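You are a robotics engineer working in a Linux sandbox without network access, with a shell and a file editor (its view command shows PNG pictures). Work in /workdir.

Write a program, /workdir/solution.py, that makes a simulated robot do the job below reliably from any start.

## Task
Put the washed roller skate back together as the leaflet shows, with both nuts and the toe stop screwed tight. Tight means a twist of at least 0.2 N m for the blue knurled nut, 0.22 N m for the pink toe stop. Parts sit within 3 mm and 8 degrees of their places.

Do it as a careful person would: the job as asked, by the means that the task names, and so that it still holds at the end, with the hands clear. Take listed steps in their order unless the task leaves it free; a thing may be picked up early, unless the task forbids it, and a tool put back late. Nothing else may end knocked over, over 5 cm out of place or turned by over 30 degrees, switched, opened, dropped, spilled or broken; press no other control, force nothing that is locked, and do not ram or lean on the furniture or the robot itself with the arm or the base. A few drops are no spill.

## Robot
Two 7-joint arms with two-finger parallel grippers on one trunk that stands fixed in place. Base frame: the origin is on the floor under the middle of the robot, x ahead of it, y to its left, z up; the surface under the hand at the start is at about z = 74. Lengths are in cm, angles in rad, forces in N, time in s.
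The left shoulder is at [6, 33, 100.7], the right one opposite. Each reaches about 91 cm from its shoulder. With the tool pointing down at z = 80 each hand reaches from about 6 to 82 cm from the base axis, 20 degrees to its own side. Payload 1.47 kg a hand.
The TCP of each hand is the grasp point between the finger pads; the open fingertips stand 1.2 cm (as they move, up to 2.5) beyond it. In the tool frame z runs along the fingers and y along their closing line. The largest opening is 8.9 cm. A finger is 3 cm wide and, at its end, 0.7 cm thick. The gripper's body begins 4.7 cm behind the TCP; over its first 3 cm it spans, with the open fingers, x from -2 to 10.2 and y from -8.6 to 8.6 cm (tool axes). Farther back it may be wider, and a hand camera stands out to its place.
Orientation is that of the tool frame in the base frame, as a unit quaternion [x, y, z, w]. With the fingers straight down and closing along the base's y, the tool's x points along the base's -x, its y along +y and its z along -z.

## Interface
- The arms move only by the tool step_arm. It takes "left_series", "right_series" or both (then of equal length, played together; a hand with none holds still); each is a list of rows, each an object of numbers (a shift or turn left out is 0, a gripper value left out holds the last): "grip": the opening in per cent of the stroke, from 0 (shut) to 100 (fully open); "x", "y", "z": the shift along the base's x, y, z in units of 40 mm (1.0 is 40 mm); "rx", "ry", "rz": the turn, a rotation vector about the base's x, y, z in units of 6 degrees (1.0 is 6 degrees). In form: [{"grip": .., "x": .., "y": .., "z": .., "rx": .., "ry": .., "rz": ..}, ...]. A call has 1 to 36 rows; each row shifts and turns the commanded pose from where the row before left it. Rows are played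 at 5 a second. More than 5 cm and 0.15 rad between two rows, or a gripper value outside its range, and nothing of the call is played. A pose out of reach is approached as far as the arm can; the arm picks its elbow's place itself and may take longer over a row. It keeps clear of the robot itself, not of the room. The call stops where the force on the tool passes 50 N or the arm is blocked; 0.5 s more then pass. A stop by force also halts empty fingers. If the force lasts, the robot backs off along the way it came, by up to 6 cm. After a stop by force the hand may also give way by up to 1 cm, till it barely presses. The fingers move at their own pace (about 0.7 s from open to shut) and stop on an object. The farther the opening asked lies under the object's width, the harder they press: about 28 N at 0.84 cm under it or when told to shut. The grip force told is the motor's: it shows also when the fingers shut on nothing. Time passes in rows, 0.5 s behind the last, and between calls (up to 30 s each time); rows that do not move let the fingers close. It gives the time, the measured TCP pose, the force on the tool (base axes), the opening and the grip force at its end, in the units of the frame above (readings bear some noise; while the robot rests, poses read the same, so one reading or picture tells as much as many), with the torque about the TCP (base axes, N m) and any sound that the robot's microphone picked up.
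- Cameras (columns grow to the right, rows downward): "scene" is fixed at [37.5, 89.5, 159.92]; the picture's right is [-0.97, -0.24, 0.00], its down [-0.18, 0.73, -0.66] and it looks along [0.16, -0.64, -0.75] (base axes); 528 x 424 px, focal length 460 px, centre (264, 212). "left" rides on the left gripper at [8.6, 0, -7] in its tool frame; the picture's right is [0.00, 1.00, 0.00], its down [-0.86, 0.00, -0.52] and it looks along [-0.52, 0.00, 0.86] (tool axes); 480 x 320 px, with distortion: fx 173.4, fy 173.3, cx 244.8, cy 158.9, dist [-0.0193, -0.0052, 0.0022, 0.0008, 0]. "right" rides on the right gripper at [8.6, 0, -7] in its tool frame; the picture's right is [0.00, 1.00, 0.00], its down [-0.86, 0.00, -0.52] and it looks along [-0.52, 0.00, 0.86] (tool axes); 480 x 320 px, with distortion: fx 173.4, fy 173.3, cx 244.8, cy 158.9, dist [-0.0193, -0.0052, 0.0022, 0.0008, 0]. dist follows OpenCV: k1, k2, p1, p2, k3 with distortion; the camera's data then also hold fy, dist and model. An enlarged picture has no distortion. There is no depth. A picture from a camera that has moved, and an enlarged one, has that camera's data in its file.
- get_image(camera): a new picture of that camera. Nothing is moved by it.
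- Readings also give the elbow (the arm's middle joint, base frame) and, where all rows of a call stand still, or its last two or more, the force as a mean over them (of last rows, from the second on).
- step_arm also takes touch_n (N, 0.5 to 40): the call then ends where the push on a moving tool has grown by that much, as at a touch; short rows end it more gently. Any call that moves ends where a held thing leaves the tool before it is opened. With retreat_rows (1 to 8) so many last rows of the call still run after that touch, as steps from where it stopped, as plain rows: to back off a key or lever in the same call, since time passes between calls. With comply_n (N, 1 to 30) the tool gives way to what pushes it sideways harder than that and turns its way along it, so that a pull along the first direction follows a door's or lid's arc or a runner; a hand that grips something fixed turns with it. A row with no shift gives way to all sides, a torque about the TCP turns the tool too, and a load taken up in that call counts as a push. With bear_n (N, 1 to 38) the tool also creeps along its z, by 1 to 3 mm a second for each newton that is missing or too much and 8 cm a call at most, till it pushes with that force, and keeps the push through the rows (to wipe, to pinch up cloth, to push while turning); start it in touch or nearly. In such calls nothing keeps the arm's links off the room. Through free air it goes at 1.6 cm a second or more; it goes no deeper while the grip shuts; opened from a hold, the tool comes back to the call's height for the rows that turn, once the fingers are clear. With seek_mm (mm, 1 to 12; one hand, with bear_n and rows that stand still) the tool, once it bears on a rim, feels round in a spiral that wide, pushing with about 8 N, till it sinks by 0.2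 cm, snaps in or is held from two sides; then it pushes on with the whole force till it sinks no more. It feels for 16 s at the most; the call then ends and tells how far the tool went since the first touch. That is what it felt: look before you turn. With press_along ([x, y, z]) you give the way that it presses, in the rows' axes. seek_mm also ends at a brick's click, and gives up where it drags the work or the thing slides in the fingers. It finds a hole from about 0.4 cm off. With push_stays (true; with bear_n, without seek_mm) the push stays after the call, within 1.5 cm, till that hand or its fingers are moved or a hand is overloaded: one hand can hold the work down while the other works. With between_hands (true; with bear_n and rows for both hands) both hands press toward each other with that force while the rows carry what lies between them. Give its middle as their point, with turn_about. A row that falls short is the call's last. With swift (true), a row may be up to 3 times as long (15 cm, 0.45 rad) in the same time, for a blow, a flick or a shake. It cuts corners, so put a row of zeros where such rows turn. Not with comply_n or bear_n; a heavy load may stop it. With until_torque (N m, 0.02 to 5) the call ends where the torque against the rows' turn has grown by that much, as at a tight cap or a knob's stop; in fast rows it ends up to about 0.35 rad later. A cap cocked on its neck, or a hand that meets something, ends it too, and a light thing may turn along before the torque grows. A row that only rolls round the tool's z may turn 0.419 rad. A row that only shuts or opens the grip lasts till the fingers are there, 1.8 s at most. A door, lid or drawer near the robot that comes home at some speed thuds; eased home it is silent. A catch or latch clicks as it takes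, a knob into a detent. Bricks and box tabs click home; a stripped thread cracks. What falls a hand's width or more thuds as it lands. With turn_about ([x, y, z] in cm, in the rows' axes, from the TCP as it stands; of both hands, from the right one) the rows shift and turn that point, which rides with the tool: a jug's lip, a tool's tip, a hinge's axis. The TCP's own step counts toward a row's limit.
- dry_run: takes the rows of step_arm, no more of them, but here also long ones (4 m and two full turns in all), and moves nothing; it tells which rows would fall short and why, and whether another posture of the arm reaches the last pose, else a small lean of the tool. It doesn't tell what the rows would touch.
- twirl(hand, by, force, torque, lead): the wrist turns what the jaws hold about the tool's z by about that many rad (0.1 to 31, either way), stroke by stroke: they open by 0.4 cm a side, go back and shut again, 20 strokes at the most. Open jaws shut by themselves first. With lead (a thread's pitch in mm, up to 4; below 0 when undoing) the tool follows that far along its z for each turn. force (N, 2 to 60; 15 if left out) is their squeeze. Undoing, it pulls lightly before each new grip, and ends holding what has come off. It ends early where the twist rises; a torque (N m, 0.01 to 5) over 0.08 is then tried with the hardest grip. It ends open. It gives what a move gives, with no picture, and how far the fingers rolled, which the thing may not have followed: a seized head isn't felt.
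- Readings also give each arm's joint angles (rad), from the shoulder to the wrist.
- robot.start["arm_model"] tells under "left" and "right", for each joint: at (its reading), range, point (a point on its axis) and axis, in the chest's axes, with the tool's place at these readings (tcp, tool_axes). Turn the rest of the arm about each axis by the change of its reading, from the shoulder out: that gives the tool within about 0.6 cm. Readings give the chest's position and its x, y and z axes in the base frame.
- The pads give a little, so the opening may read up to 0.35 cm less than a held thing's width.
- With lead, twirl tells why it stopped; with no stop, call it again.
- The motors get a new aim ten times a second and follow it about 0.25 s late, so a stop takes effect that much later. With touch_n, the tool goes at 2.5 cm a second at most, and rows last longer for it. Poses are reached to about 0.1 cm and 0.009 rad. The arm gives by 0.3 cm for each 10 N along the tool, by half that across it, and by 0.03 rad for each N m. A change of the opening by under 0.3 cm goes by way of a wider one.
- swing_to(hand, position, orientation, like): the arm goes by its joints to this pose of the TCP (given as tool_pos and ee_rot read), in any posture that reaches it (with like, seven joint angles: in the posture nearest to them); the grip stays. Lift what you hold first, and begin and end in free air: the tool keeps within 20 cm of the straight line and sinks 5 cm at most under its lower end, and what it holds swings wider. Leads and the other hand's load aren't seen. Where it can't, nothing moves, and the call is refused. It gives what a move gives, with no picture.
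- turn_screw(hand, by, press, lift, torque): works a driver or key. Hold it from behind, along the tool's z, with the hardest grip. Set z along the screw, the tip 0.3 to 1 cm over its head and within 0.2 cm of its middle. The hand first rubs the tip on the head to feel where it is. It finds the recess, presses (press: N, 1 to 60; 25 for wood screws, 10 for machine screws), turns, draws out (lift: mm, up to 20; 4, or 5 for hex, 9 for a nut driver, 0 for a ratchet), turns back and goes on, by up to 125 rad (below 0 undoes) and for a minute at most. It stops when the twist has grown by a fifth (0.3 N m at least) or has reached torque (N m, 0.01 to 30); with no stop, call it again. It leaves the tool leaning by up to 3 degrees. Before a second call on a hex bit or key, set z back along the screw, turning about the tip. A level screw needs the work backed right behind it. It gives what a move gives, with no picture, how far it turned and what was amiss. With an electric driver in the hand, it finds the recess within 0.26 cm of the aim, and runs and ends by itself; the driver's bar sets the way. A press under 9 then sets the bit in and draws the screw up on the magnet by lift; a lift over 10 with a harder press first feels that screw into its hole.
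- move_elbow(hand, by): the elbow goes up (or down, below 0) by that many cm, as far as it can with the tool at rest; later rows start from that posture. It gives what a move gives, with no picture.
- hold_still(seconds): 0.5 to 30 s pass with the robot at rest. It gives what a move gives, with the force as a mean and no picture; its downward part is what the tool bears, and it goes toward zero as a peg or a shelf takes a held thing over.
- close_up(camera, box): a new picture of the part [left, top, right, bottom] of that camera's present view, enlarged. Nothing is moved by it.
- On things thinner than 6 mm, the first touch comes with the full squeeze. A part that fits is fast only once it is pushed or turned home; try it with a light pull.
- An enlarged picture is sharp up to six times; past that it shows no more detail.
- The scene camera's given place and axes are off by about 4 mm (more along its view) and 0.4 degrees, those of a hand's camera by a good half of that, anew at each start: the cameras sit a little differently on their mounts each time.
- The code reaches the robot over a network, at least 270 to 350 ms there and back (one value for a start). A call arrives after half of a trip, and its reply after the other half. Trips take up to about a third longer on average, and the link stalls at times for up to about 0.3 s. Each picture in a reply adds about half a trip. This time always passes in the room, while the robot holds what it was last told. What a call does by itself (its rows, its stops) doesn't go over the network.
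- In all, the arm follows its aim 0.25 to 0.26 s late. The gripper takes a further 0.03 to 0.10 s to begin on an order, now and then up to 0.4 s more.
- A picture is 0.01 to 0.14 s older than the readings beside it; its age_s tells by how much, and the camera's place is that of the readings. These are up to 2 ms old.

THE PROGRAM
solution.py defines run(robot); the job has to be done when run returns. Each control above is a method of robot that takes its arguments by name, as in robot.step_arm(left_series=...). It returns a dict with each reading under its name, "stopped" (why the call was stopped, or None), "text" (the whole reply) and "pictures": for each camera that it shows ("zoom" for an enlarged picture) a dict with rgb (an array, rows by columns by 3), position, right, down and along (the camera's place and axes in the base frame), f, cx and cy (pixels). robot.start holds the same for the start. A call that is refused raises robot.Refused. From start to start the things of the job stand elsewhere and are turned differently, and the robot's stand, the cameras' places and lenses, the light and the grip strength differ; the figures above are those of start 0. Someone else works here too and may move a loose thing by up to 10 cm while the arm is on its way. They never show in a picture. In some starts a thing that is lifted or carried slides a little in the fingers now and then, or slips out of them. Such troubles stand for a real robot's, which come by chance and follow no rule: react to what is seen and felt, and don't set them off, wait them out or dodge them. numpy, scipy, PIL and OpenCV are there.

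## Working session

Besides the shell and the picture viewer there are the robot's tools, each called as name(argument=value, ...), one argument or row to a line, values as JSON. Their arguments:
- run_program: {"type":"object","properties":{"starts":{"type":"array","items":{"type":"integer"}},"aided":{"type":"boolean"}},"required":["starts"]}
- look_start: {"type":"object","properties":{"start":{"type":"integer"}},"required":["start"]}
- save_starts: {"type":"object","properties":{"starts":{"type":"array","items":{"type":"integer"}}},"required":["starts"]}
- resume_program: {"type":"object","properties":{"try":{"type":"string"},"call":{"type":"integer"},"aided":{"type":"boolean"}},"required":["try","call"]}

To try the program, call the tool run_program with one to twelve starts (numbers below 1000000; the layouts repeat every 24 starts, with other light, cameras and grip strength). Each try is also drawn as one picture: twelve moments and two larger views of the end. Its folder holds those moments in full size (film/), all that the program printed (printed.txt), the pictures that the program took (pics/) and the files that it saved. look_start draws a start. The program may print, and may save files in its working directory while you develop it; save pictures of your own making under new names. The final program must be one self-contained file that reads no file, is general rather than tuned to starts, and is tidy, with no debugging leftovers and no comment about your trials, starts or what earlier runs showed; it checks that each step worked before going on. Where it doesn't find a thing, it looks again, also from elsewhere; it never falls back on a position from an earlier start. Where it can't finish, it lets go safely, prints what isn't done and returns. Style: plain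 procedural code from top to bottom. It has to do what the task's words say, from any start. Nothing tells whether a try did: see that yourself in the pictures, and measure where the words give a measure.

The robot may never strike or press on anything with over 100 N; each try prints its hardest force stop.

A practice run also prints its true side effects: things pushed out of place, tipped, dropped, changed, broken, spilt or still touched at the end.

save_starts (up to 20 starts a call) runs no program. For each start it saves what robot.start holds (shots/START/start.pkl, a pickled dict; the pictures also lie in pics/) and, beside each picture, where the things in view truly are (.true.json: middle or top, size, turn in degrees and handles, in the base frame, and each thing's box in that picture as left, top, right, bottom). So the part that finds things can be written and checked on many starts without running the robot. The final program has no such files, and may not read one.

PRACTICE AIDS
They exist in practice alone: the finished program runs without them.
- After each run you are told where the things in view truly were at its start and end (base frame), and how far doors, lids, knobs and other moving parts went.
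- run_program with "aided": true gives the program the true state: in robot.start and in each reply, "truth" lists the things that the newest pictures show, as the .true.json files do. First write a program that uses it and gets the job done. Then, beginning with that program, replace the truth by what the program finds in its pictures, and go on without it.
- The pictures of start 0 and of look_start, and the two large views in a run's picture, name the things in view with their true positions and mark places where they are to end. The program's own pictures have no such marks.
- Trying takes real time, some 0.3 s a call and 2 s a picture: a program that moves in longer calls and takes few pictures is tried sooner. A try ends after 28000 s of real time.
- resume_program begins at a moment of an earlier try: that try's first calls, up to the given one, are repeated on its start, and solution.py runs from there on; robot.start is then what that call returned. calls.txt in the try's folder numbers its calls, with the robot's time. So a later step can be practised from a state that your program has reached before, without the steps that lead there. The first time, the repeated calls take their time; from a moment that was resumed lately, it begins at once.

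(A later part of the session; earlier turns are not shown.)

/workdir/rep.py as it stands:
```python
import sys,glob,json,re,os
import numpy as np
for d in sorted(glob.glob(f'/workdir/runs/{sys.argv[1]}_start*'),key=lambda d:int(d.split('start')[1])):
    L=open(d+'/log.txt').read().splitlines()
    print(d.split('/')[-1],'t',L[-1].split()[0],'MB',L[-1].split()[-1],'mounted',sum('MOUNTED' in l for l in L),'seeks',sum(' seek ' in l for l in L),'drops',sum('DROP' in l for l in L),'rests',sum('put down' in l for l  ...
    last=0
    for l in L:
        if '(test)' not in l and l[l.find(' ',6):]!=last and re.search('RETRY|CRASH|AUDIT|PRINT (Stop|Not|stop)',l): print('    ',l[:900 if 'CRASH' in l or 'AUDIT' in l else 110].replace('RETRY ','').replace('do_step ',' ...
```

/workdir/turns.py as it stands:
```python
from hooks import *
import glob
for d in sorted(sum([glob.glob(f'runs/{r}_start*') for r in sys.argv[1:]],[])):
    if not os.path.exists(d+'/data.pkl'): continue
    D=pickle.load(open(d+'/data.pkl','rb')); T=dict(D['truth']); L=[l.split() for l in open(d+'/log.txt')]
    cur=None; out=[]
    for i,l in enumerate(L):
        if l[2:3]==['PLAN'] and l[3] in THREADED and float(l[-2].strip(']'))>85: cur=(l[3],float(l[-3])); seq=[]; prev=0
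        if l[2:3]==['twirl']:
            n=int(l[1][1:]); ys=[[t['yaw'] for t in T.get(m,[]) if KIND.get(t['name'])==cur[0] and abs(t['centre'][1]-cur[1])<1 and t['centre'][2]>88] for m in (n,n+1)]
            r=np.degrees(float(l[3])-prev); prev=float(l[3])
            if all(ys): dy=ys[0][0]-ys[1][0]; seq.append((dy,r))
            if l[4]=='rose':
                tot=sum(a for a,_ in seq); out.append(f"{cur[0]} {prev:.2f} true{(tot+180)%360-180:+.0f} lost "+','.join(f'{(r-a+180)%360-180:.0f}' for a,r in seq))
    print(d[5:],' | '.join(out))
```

run_program(
  starts=[0,1,2,5,6,8,12,22],
  aided=true,
)

```text
start 0: the program ran to its end; ended at 2058 s after 1028 calls; force stops 0; side effects: none; picture: runs/024_start0/film.png
truly, at the start (base frame, cm): brass washer middle [45.4, 4.1, 76.0], turned -96.0 degrees; brass washer middle [44.7, -2.1, 76.0], turned -96.0 degrees; brass washer middle [44.1, -8.3, 76.0], turned -96.0 degrees; brass washer middle [43.5, -14.4, 76.0], turned -96.0 degrees; brass washer middle [52.8, 3.3, 76.0], turned -96.0 degrees; pivot cup middle [85.4, 52.1, 74.9], turned -104.0 degrees; yellow barrel cushion middle [74.2, 12.6, 74.6], turned -125.0 degrees; red cone cushion middle [44.4, -30.5, 74.5], turned 171.0 degrees; wheeled truck middle [50.6, 52.6, 77.6], turned 47.0 degrees; pivot cup middle [65.9, 35.4, 74.9], turned -145.0 degrees; yellow barrel cushion middle [71.2, -1.6, 74.6], turned -52.0 degrees; red cone cushion middle [72.2, 28.3, 74.5], turned 139.0 degrees; wheeled truck middle [51.7, 37.9, 77.0], turned 80.0 degrees; blue knurled nut middle [71.2, -31.1, 74.9], turned -73.0 degrees; blue knurled nut middle [61.2, -20.6, 75.2], turned 141.0 degrees; pink toe stop middle [77.8, -15.2,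 75.4], turned -79.0 degrees
truly, at the end (base frame, cm): brass washer middle [53.9, 18.6, 75.4], turned -172.0 degrees; brass washer middle [58.0, 14.7, 89.1], turned -54.0 degrees; brass washer middle [58.0, 24.9, 89.1], turned -66.0 degrees; brass washer middle [43.5, -14.4, 76.0], turned -96.0 degrees; brass washer middle [57.9, 7.1, 89.1], turned -78.0 degrees; pivot cup middle [63.1, 31.6, 74.7], turned -155.0 degrees; yellow barrel cushion middle [74.2, 12.6, 74.6], turned -125.0 degrees; red cone cushion middle [44.4, -30.5, 74.5], turned 171.0 degrees; wheeled truck middle [50.5, 52.6, 77.6], turned 47.0 degrees; pivot cup middle [58.0, 28.6, 89.0], turned 125.0 degrees; yellow barrel cushion middle [71.2, -1.6, 74.6], turned -52.0 degrees; red cone cushion middle [72.2, 28.3, 74.5], turned 139.0 degrees; wheeled truck middle [32.4, -4.0, 76.6], turned 117.0 degrees; blue knurled nut middle [71.2, -31.1, 74.9], turned -73.0 degrees; blue knurled nut middle [61.2, -20.6, 75.2], turned 141.0 degrees; pink toe stop middle [58.0, 7.2, 90.7], turned -77.0 degrees

start 1: the program ran to its end; ended at 1833 s after 918 calls; force stops 0; side effects: none; picture: runs/024_start1/film.png
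truly, at the start (base frame, cm): brass washer middle [43.4, 0.0, 76.0], turned -90.0 degrees; brass washer middle [43.3, -6.2, 76.0], turned -90.0 degrees; brass washer middle [43.3, -12.4, 76.0], turned -90.0 degrees; brass washer middle [43.3, -18.6, 76.0], turned -90.0 degrees; brass washer middle [50.9, 0.0, 76.0], turned -90.0 degrees; pivot cup middle [77.7, -0.5, 74.9], turned 83.0 degrees; yellow barrel cushion middle [71.7, -2.2, 74.6], turned -152.0 degrees; red cone cushion middle [51.6, -7.8, 75.5], turned 100.0 degrees; wheeled truck middle [57.5, 58.0, 76.6], turned 10.0 degrees; pivot cup middle [49.6, 23.6, 74.9], turned 60.0 degrees; yellow barrel cushion middle [57.9, -30.1, 74.6], turned -51.0 degrees; red cone cushion middle [73.6, 13.4, 74.5], turned -64.0 degrees; wheeled truck middle [46.0, 39.8, 77.6], turned -129.0 degrees; blue knurled nut middle [73.3, -14.1, 74.9], turned 8.0 degrees; blue knurled nut middle [51.1, -24.4, 75.2], turned 0.0 degrees; pink toe stop middle [41.6, -38.5, 75.4], turned 180.0 degrees
truly, at the end (base frame, cm): brass washer middle [57.9, 9.7, 89.1], turned 151.0 degrees; brass washer middle [17.9, 3.5, 4.8], turned 99.0 degrees; brass washer middle [58.0, 19.9, 89.1], turned -1.0 degrees; brass washer middle [43.3, -18.6, 76.0], turned -90.0 degrees; brass washer middle [58.0, 2.1, 89.1], turned -76.0 degrees; pivot cup middle [81.0, -3.6, 74.7], turned -149.0 degrees; yellow barrel cushion middle [71.7, -2.2, 74.6], turned -152.0 degrees; red cone cushion middle [51.6, -7.8, 75.5], turned 100.0 degrees; wheeled truck middle [57.5, 58.0, 76.6], turned 10.0 degrees; pivot cup middle [58.0, 23.6, 89.0], turned -136.0 degrees; yellow barrel cushion middle [57.9, -30.1, 74.6], turned -51.0 degrees; red cone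 cushion middle [73.6, 13.4, 74.5], turned -64.0 degrees; wheeled truck middle [46.0, 39.8, 77.6], turned -129.0 degrees; blue knurled nut middle [73.3, -14.1, 74.9], turned 8.0 degrees; blue knurled nut middle [51.1, -24.4, 75.2], turned 0.0 degrees; pink toe stop middle [58.0, 2.2, 90.7], turned 2.0 degrees

start 2: the program ran to its end; ended at 1286 s after 621 calls; force stops 0; side effects: none; picture: runs/024_start2/film.png
truly, at the start (base frame, cm): brass washer middle [43.2, 0.5, 76.0], turned -87.0 degrees; brass washer middle [43.5, -5.7, 76.0], turned -87.0 degrees; brass washer middle [43.8, -11.9, 76.0], turned -87.0 degrees; brass washer middle [44.0, -18.1, 76.0], turned -87.0 degrees; brass washer middle [50.7, 0.8, 76.0], turned -87.0 degrees; pivot cup middle [74.6, 40.5, 74.9], turned -29.0 degrees; yellow barrel cushion middle [63.4, 10.1, 74.6], turned 155.0 degrees; red cone cushion middle [46.1, 10.8, 74.5], turned 171.0 degrees; wheeled truck middle [49.6, 57.8, 76.6], turned -75.0 degrees; pivot cup middle [69.4, 45.4, 74.9], turned 55.0 degrees; yellow barrel cushion middle [53.4, -5.6, 75.6], turned -130.0 degrees; red cone cushion middle [62.5, -1.4, 75.5], turned -149.0 degrees; wheeled truck middle [71.2, 27.5, 76.6], turned -145.0 degrees; blue knurled nut middle [56.8, -18.1, 75.9], turned 21.0 degrees; blue knurled nut middle [69.6, 14.4, 74.9], turned 126.0 degrees; pink toe stop middle [69.0, -31.2, 75.4], turned -161.0 degrees
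truly, at the end (base frame, cm): brass washer middle [58.0, 19.7, 89.1], turned -56.0 degrees; brass washer middle [58.0, 29.9, 89.1], turned -41.0 degrees; brass washer middle [43.8, -11.9, 76.0], turned -87.0 degrees; brass washer middle [44.0, -18.1, 76.0], turned -87.0 degrees; brass washer middle [58.0, 12.3, 89.1], turned -73.0 degrees; pivot cup middle [58.0, 16.2, 89.0], turned -126.0 degrees; yellow barrel cushion middle [58.1, 19.8, 89.9], turned 34.0 degrees; red cone cushion middle [46.1, 10.8, 74.5], turned 171.0 degrees; wheeled truck middle [51.6, 61.8, 76.8], turned -159.0 degrees; pivot cup middle [58.0, 33.5, 89.0], turned -165.0 degrees; yellow barrel cushion middle [58.0, 29.9, 89.9], turned -124.0 degrees; red cone cushion middle [62.5, -1.4, 75.5], turned -149.0 degrees; wheeled truck middle [76.0, 22.0, 77.3], turned -114.0 degrees; blue knurled nut middle [56.8, -18.1, 75.9], turned 21.0 degrees; blue knurled nut middle [31.9, -20.1, 74.9], turned 20.0 degrees; pink toe stop middle [58.0, 12.2, 90.7], turned -133.0 degrees

start 5: the program ran to its end; ended at 2250 s after 1075 calls; force stops 0; side effects: none; picture: runs/024_start5/film.png
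truly, at the start (base frame, cm): brass washer middle [49.6, -2.8, 76.0], turned -99.0 degrees; brass washer middle [48.6, -8.9, 76.0], turned -99.0 degrees; brass washer middle [47.7, -15.1, 76.0], turned -99.0 degrees; brass washer middle [46.7, -21.2, 76.0], turned -99.0 degrees; brass washer middle [57.0, -4.0, 76.0], turned -99.0 degrees; yellow barrel cushion middle [69.2, 16.3, 74.6], turned -168.0 degrees; red cone cushion middle [43.4, -9.7, 75.3], turned -107.0 degrees; wheeled truck middle [47.9, 57.0, 76.7], turned 8.0 degrees; yellow barrel cushion middle [54.0, 0.8, 75.1], turned -84.0 degrees; red cone cushion middle [66.3, 5.7, 74.5], turned -100.0 degrees; wheeled truck middle [38.0, 25.1, 76.6], turned -128.0 degrees; blue knurled nut middle [75.5, 5.8, 74.9], turned 85.0 degrees; blue knurled nut middle [60.8, -4.8, 75.9], turned 81.0 degrees; pink toe stop middle [61.3, -38.3, 75.4], turned -137.0 degrees; parts board middle [55.6, -13.2, 75.1], turned -99.0 degrees; truck rest middle [58.0, 43.0, 75.6], turned -90.0 degrees
truly, at the end (base frame, cm): brass washer middle [49.0, 3.8, 74.2], turned -63.0 degrees; brass washer middle [58.0, 2.2, 89.1], turned -99.0 degrees; brass washer middle [58.0, 19.8, 89.1], turned -70.0 degrees; brass washer middle [57.9, 9.7, 89.1], turned -53.0 degrees; brass washer middle [82.7, -15.4, 74.2], turned -137.0 degrees; yellow barrel cushion middle [57.9, 19.9, 89.9], turned -125.0 degrees; red cone cushion middle [58.0, 19.8, 91.7], turned -179.0 degrees; wheeled truck middle [58.0, 8.0, 92.2], turned -91.0 degrees; yellow barrel cushion middle [58.0, 9.8, 89.9], turned 129.0 degrees; wheeled truck middle [57.9, 21.7, 92.2], turned 91.0 degrees; blue knurled nut middle [75.5, 5.8, 74.9], turned 85.0 degrees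; blue knurled nut middle [58.0, -11.1, 75.9], turned 81.0 degrees; pink toe stop middle [58.0, 2.2, 90.7], turned -129.0 degrees

start 6: the program ran to its end; ended at 1540 s after 748 calls; force stops 0; side effects: none; picture: runs/024_start6/film.png
truly, at the start (base frame, cm): brass washer middle [58.5, -33.7, 76.0], turned -90.0 degrees; brass washer middle [58.5, -39.9, 76.0], turned -90.0 degrees; brass washer middle [58.5, -46.1, 76.0], turned -90.0 degrees; brass washer middle [58.5, -52.3, 76.0], turned -90.0 degrees; brass washer middle [66.0, -33.7, 76.0], turned -90.0 degrees; yellow barrel cushion middle [62.9, -64.3, 74.6], turned 53.0 degrees; red cone cushion middle [44.5, -38.0, 74.5], turned 71.0 degrees; wheeled truck middle [70.4, 26.6, 77.6], turned 60.0 degrees; yellow barrel cushion middle [73.8, -26.6, 74.6], turned 177.0 degrees; red cone cushion middle [63.3, -38.7, 75.5], turned -88.0 degrees; wheeled truck middle [75.5, -13.3, 76.6], turned -134.0 degrees; blue knurled nut middle [67.9, -60.1, 74.9], turned 41.0 degrees; blue knurled nut middle [54.8, -34.7, 75.9], turned 88.0 degrees; pink toe stop middle [48.4, -27.8, 75.4], turned -155.0 degrees
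truly, at the end (base frame, cm): brass washer middle [63.0, -15.3, 89.1], turned -75.0 degrees; brass washer middle [62.9, -5.1, 89.1], turned -163.0 degrees; brass washer middle [58.5, -46.1, 76.0], turned -90.0 degrees; brass washer middle [58.5, -52.3, 76.0], turned -90.0 degrees; brass washer middle [63.1, -22.8, 89.1], turned -75.0 degrees; pivot cup middle [62.9, -18.9, 89.0], turned 23.0 degrees; yellow barrel cushion middle [63.0, -5.0, 89.9], turned 98.0 degrees; red cone cushion middle [44.5, -38.0, 74.5], turned 71.0 degrees; wheeled truck middle [63.0, 25.0, 77.8], turned -59.0 degrees; pivot cup middle [63.0, -1.5, 89.0], turned -168.0 degrees; yellow barrel cushion middle [63.0, -15.3, 89.9], turned 177.0 degrees; red cone cushion middle [63.3, -38.7, 75.5], turned -88.0 degrees; wheeled truck middle [62.9, -17.1, 92.2], turned -91.0 degrees; blue knurled nut middle [67.9, -60.1, 74.9], turned 41.0 degrees; blue knurled nut middle [54.8, -34.7, 75.9], turned 88.0 degrees; pink toe stop middle [63.0, -22.8, 90.7], turned -158.0 degrees

start 8: the program ran to its end; ended at 849 s after 459 calls; force stops 0; side effects: skate stop is still touched; picture: runs/024_start8/film.png
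truly, at the start (base frame, cm): brass washer middle [53.4, -6.9, 76.0], turned -90.0 degrees; brass washer middle [53.4, -13.1, 76.0], turned -90.0 degrees; brass washer middle [53.5, -19.3, 76.0], turned -90.0 degrees; brass washer middle [53.5, -25.5, 76.0], turned -90.0 degrees; brass washer middle [60.9, -6.8, 76.0], turned -90.0 degrees; pivot cup middle [60.5, 43.0, 74.9], turned -135.0 degrees; yellow barrel cushion middle [37.0, -9.3, 74.6], turned 149.0 degrees; red cone cushion middle [48.1, 13.6, 74.5], turned 52.0 degrees; wheeled truck middle [44.8, 40.3, 78.2], turned 112.0 degrees; pivot cup middle [69.8, 12.4, 74.9], turned 122.0 degrees; yellow barrel cushion middle [53.6, -29.6, 75.1], turned -180.0 degrees; red cone cushion middle [64.2, -11.6, 75.5], turned -51.0 degrees; wheeled truck middle [64.5, 27.1, 76.6], turned 5.0 degrees; blue knurled nut middle [47.9, -21.9, 75.2], turned 112.0 degrees; blue knurled nut middle [31.7, 2.0, 74.9], turned -89.0 degrees; pink toe stop middle [78.4, -19.5, 75.4], turned -29.0 degrees
truly, at the end (base frame, cm): brass washer middle [58.0, 19.9, 89.1], turned -53.0 degrees; brass washer middle [58.0, 9.7, 89.1], turned -57.0 degrees; brass washer middle [53.5, -19.3, 76.0], turned -90.0 degrees; brass washer middle [53.5, -25.5, 76.0], turned -90.0 degrees; brass washer middle [58.0, 2.2, 89.1], turned -105.0 degrees; pivot cup middle [60.5, 43.0, 74.9], turned -135.0 degrees; yellow barrel cushion middle [37.0, -9.3, 74.6], turned 149.0 degrees; red cone cushion middle [48.1, 13.6, 74.5], turned 52.0 degrees; wheeled truck middle [44.8, 40.3, 78.2], turned 112.0 degrees; pivot cup middle [69.8, 12.4, 74.9], turned 122.0 degrees; yellow barrel cushion middle [53.6, -29.6, 75.1], turned -180.0 degrees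; red cone cushion middle [64.2, -11.6, 75.5], turned -51.0 degrees; wheeled truck middle [64.5, 27.1, 76.6], turned 5.0 degrees; blue knurled nut middle [47.9, -21.9, 75.2], turned 112.0 degrees; blue knurled nut middle [31.7, 2.0, 74.9], turned -87.0 degrees; pink toe stop middle [17.7, -4.1, 74.6], turned 90.0 degrees

start 12: the program ran to its end; ended at 1857 s after 750 calls; force stops 0; side effects: none; picture: runs/024_start12/film.png
truly, at the start (base frame, cm): brass washer middle [54.5, -18.3, 76.0], turned -93.0 degrees; brass washer middle [54.2, -24.5, 76.0], turned -93.0 degrees; brass washer middle [53.9, -30.7, 76.0], turned -93.0 degrees; brass washer middle [53.7, -36.9, 76.0], turned -93.0 degrees; brass washer middle [62.0, -18.6, 76.0], turned -93.0 degrees; pivot cup middle [50.5, 15.7, 74.9], turned -125.0 degrees; yellow barrel cushion middle [72.6, -39.2, 75.6], turned -106.0 degrees; red cone cushion middle [43.0, -33.5, 74.5], turned 64.0 degrees; wheeled truck middle [44.2, -1.3, 76.6], turned -166.0 degrees; pivot cup middle [72.0, 36.2, 74.9], turned 47.0 degrees; yellow barrel cushion middle [31.9, -25.6, 74.6], turned -2.0 degrees; red cone cushion middle [67.8, -15.1, 75.2], turned 53.0 degrees; wheeled truck middle [69.2, 6.6, 76.6], turned -133.0 degrees; blue knurled nut middle [69.5, -5.2, 74.9], turned -44.0 degrees; blue knurled nut middle [71.6, -29.1, 75.9], turned 34.0 degrees; pink toe stop middle [88.4, -26.9, 75.4], turned 65.0 degrees
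truly, at the end (base frame, cm): brass washer middle [58.0, 9.9, 92.5], turned -27.0 degrees; brass washer middle [58.0, -0.3, 89.1], turned -94.0 degrees; brass washer middle [58.0, 9.8, 89.1], turned -94.0 degrees; brass washer middle [58.0, -0.2, 92.5], turned -14.0 degrees; brass washer middle [58.0, -7.8, 89.1], turned -93.0 degrees; pivot cup middle [58.1, 13.5, 89.1], turned 165.0 degrees; yellow barrel cushion middle [58.0, -0.4, 89.9], turned -95.0 degrees; red cone cushion middle [58.0, -0.3, 91.7], turned 147.0 degrees; wheeled truck middle [57.9, -2.1, 92.2], turned -94.0 degrees; yellow barrel cushion middle [58.0, 9.9, 89.9], turned 55.0 degrees; red cone cushion middle [58.1, 9.9, 91.7], turned 58.0 degrees; wheeled truck middle [58.2, 11.7, 92.2], turned 87.0 degrees; blue knurled nut middle [58.0, -0.3, 93.6], turned 70.0 degrees; blue knurled nut middle [58.0, 9.9, 93.6], turned 41.0 degrees; pink toe stop middle [58.0, -7.8, 90.7], turned 76.0 degrees

start 22: the program ran to its end; ended at 871 s after 464 calls; force stops 0; side effects: none; picture: runs/024_start22/film.png
truly, at the start (base frame, cm): brass washer middle [56.6, -10.4, 76.0], turned -88.0 degrees; brass washer middle [56.8, -16.5, 76.0], turned -88.0 degrees; brass washer middle [57.0, -22.7, 76.0], turned -88.0 degrees; brass washer middle [57.2, -28.9, 76.0], turned -88.0 degrees; brass washer middle [64.1, -10.1, 76.0], turned -88.0 degrees; pivot cup middle [69.1, 26.9, 74.9], turned -76.0 degrees; yellow barrel cushion middle [67.4, -42.9, 74.6], turned 107.0 degrees; red cone cushion middle [48.9, -40.7, 74.5], turned 165.0 degrees; wheeled truck middle [42.3, 38.9, 76.7], turned -30.0 degrees; pivot cup middle [77.3, 43.4, 74.9], turned -131.0 degrees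; yellow barrel cushion middle [51.7, 7.2, 74.6], turned -88.0 degrees; red cone cushion middle [48.8, 3.0, 74.5], turned 174.0 degrees; wheeled truck middle [46.9, 23.0, 77.0], turned 112.0 degrees; blue knurled nut middle [76.1, 7.2, 74.9], turned -168.0 degrees; blue knurled nut middle [76.9, -0.6, 74.9], turned 93.0 degrees; pink toe stop middle [85.7, -34.7, 75.4], turned 179.0 degrees
truly, at the end (base frame, cm): brass washer middle [63.1, -2.8, 89.1], turned -73.0 degrees; brass washer middle [63.0, 4.7, 89.1], turned -72.0 degrees; brass washer middle [62.9, 14.9, 89.1], turned -40.0 degrees; brass washer middle [57.2, -28.9, 76.0], turned -88.0 degrees; brass washer middle [33.9, -23.2, 75.2], turned -159.0 degrees; pivot cup middle [69.1, 26.9, 74.9], turned -76.0 degrees; yellow barrel cushion middle [67.4, -42.9, 74.6], turned 107.0 degrees; red cone cushion middle [48.9, -40.7, 74.5], turned 165.0 degrees; wheeled truck middle [42.3, 38.9, 76.7], turned -30.0 degrees; pivot cup middle [77.3, 43.4, 74.9], turned -131.0 degrees; yellow barrel cushion middle [51.7, 7.2, 74.6], turned -88.0 degrees; red cone cushion middle [48.8, 3.0, 74.5], turned 174.0 degrees; wheeled truck middle [46.9, 23.0, 77.0], turned 112.0 degrees; blue knurled nut middle [76.1, 7.2, 74.9], turned -168.0 degrees; blue knurled nut middle [76.9, -0.6, 74.9], turned 93.0 degrees; pink toe stop middle [54.1, -15.0, 76.7], turned 6.0 degrees
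```

```bash
cd /workdir && python3 rep.py 024; python3 turns.py 024 | sed 's/ lost [-0-9,]*//g'
```

```text
024_start0 t 2058 MB 317 mounted 5 seeks 3 drops 2 rests 1 search 84 twirl ['25.27']
     1229 #246 no hand can get at the cup
     2053 #452 PRINT Stopped because no hand can get at the cup
     2053 #452 PRINT Not done: pivot cups, yellow cushions, trucks, red cushions, upper washers, nuts
024_start1 t 1833 MB 316 mounted 5 seeks 1 drops 4 rests 1 search 51 twirl ['25.67']
     378 #107 the washer is not seen where it was
     1304 #244 no hand can get at the cup
     1823 #403 PRINT Stopped because no hand can get at the cup
     1823 #403 PRINT Not done: pivot cups, yellow cushions, trucks, red cushions, upper washers, nuts
024_start2 t 1285 MB 315 mounted 8 seeks 0 drops 4 rests 1 search 6 twirl ['25.43']
     740 #162 the cup is not seen where it was
     1053 #217 the truck is not seen where it was
     1200 #239 no hand can get at the truck
     1273 #254 PRINT Stopped because no hand can get at the truck
     1273 #254 PRINT Not done: trucks, red cushions, upper washers, nuts
024_start5 t 2249 MB 320 mounted 12 seeks 3 drops 7 rests 6 search 31 twirl ['25.39']
     534 #145 no hand can get at the washer
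     1194 #230 the nut is not seen where it was
     1194 #230 no hand can get at the barrel
     1799 #320 no hand can get at the washer
     2245 #424 PRINT Stopped because no hand can get at the washer
     2245 #424 PRINT Not done: upper washers, nuts
024_start6 t 1539 MB 320 mounted 9 seeks 2 drops 2 rests 0 search 42 twirl ['25.29']
     639 #142 the cup is not seen where it was
     897 #187 no hand can get at the truck
     1530 #333 PRINT Stopped because no hand can get at the truck
     1530 #333 PRINT Not done: trucks, red cushions, upper washers, nuts
024_start8 t 849 MB 317 mounted 3 seeks 1 drops 1 rests 0 search 28 twirl []
     845 #213 no stop was found
     845 #213 PRINT Stopped because no stop was found
     845 #213 PRINT Not done: toe stop, pivot cups, yellow cushions, trucks, red cushions, upper washers, nuts
024_start12 t 1857 MB 317 mounted 16 seeks 1 drops 2 rests 1 search 1 twirl ['25.29', '37.91', '38.29']
     368 #111 the washer is not between the fingers
     1054 #216 no hand can get at the washer
024_start22 t 870 MB 317 mounted 3 seeks 0 drops 4 rests 0 search 3 twirl []
     594 #143 the fingers missed the stop
     668 #156 the stop is not seen where it was
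     676 #159 no hand can get at the stop
     728 #170 the stop is not seen where it was
     862 #196 the fingers missed the stop
     862 #196 PRINT Stopped because the fingers missed the stop
     862 #196 PRINT Not done: toe stop, pivot cups, yellow cushions, trucks, red cushions, upper washers, nuts
024_start0 stop 25.27 true+23
024_start1 stop 25.67 true+21
024_start12 stop 25.29 true+21 | nut 37.91 true+20 | nut 38.29 true+23
024_start2 stop 25.43 true+18
024_start22 
024_start5 stop 25.39 true+23
024_start6 stop 25.29 true+18
024_start8 
```

```bash
cd /workdir && ls && wc -l src/*.py
```

```text
__pycache__
ba0.py
build.sh
chaos_solution.py
dbg.py
dev.py
dev_solution.py
e1.py
ed.py
exp.py
final.py
fit0.py
fits0.pkl
fits1.pkl
hooks.py
lib.py
m1.py
m2.py
m3.py
m4.py
m5.py
mont.py
o0.txt
o1.txt
pics
rep.py
runs
shots
slips.py
solution.py
src
src_v1
start0
t1.py
t10.py
t11.py
t12.py
t13.py
t2.py
t3.py
t4.py
t5.py
t6.py
t7.py
t8.py
t9.py
turns.py
v
  184 src/10_head.py
  306 src/20_arm.py
  219 src/30_vision.py
  203 src/40_survey.py
  388 src/50_parts.py
  212 src/60_plan.py
  320 src/70_act.py
  147 src/80_steps.py
   35 src/90_run.py
 2014 total
```

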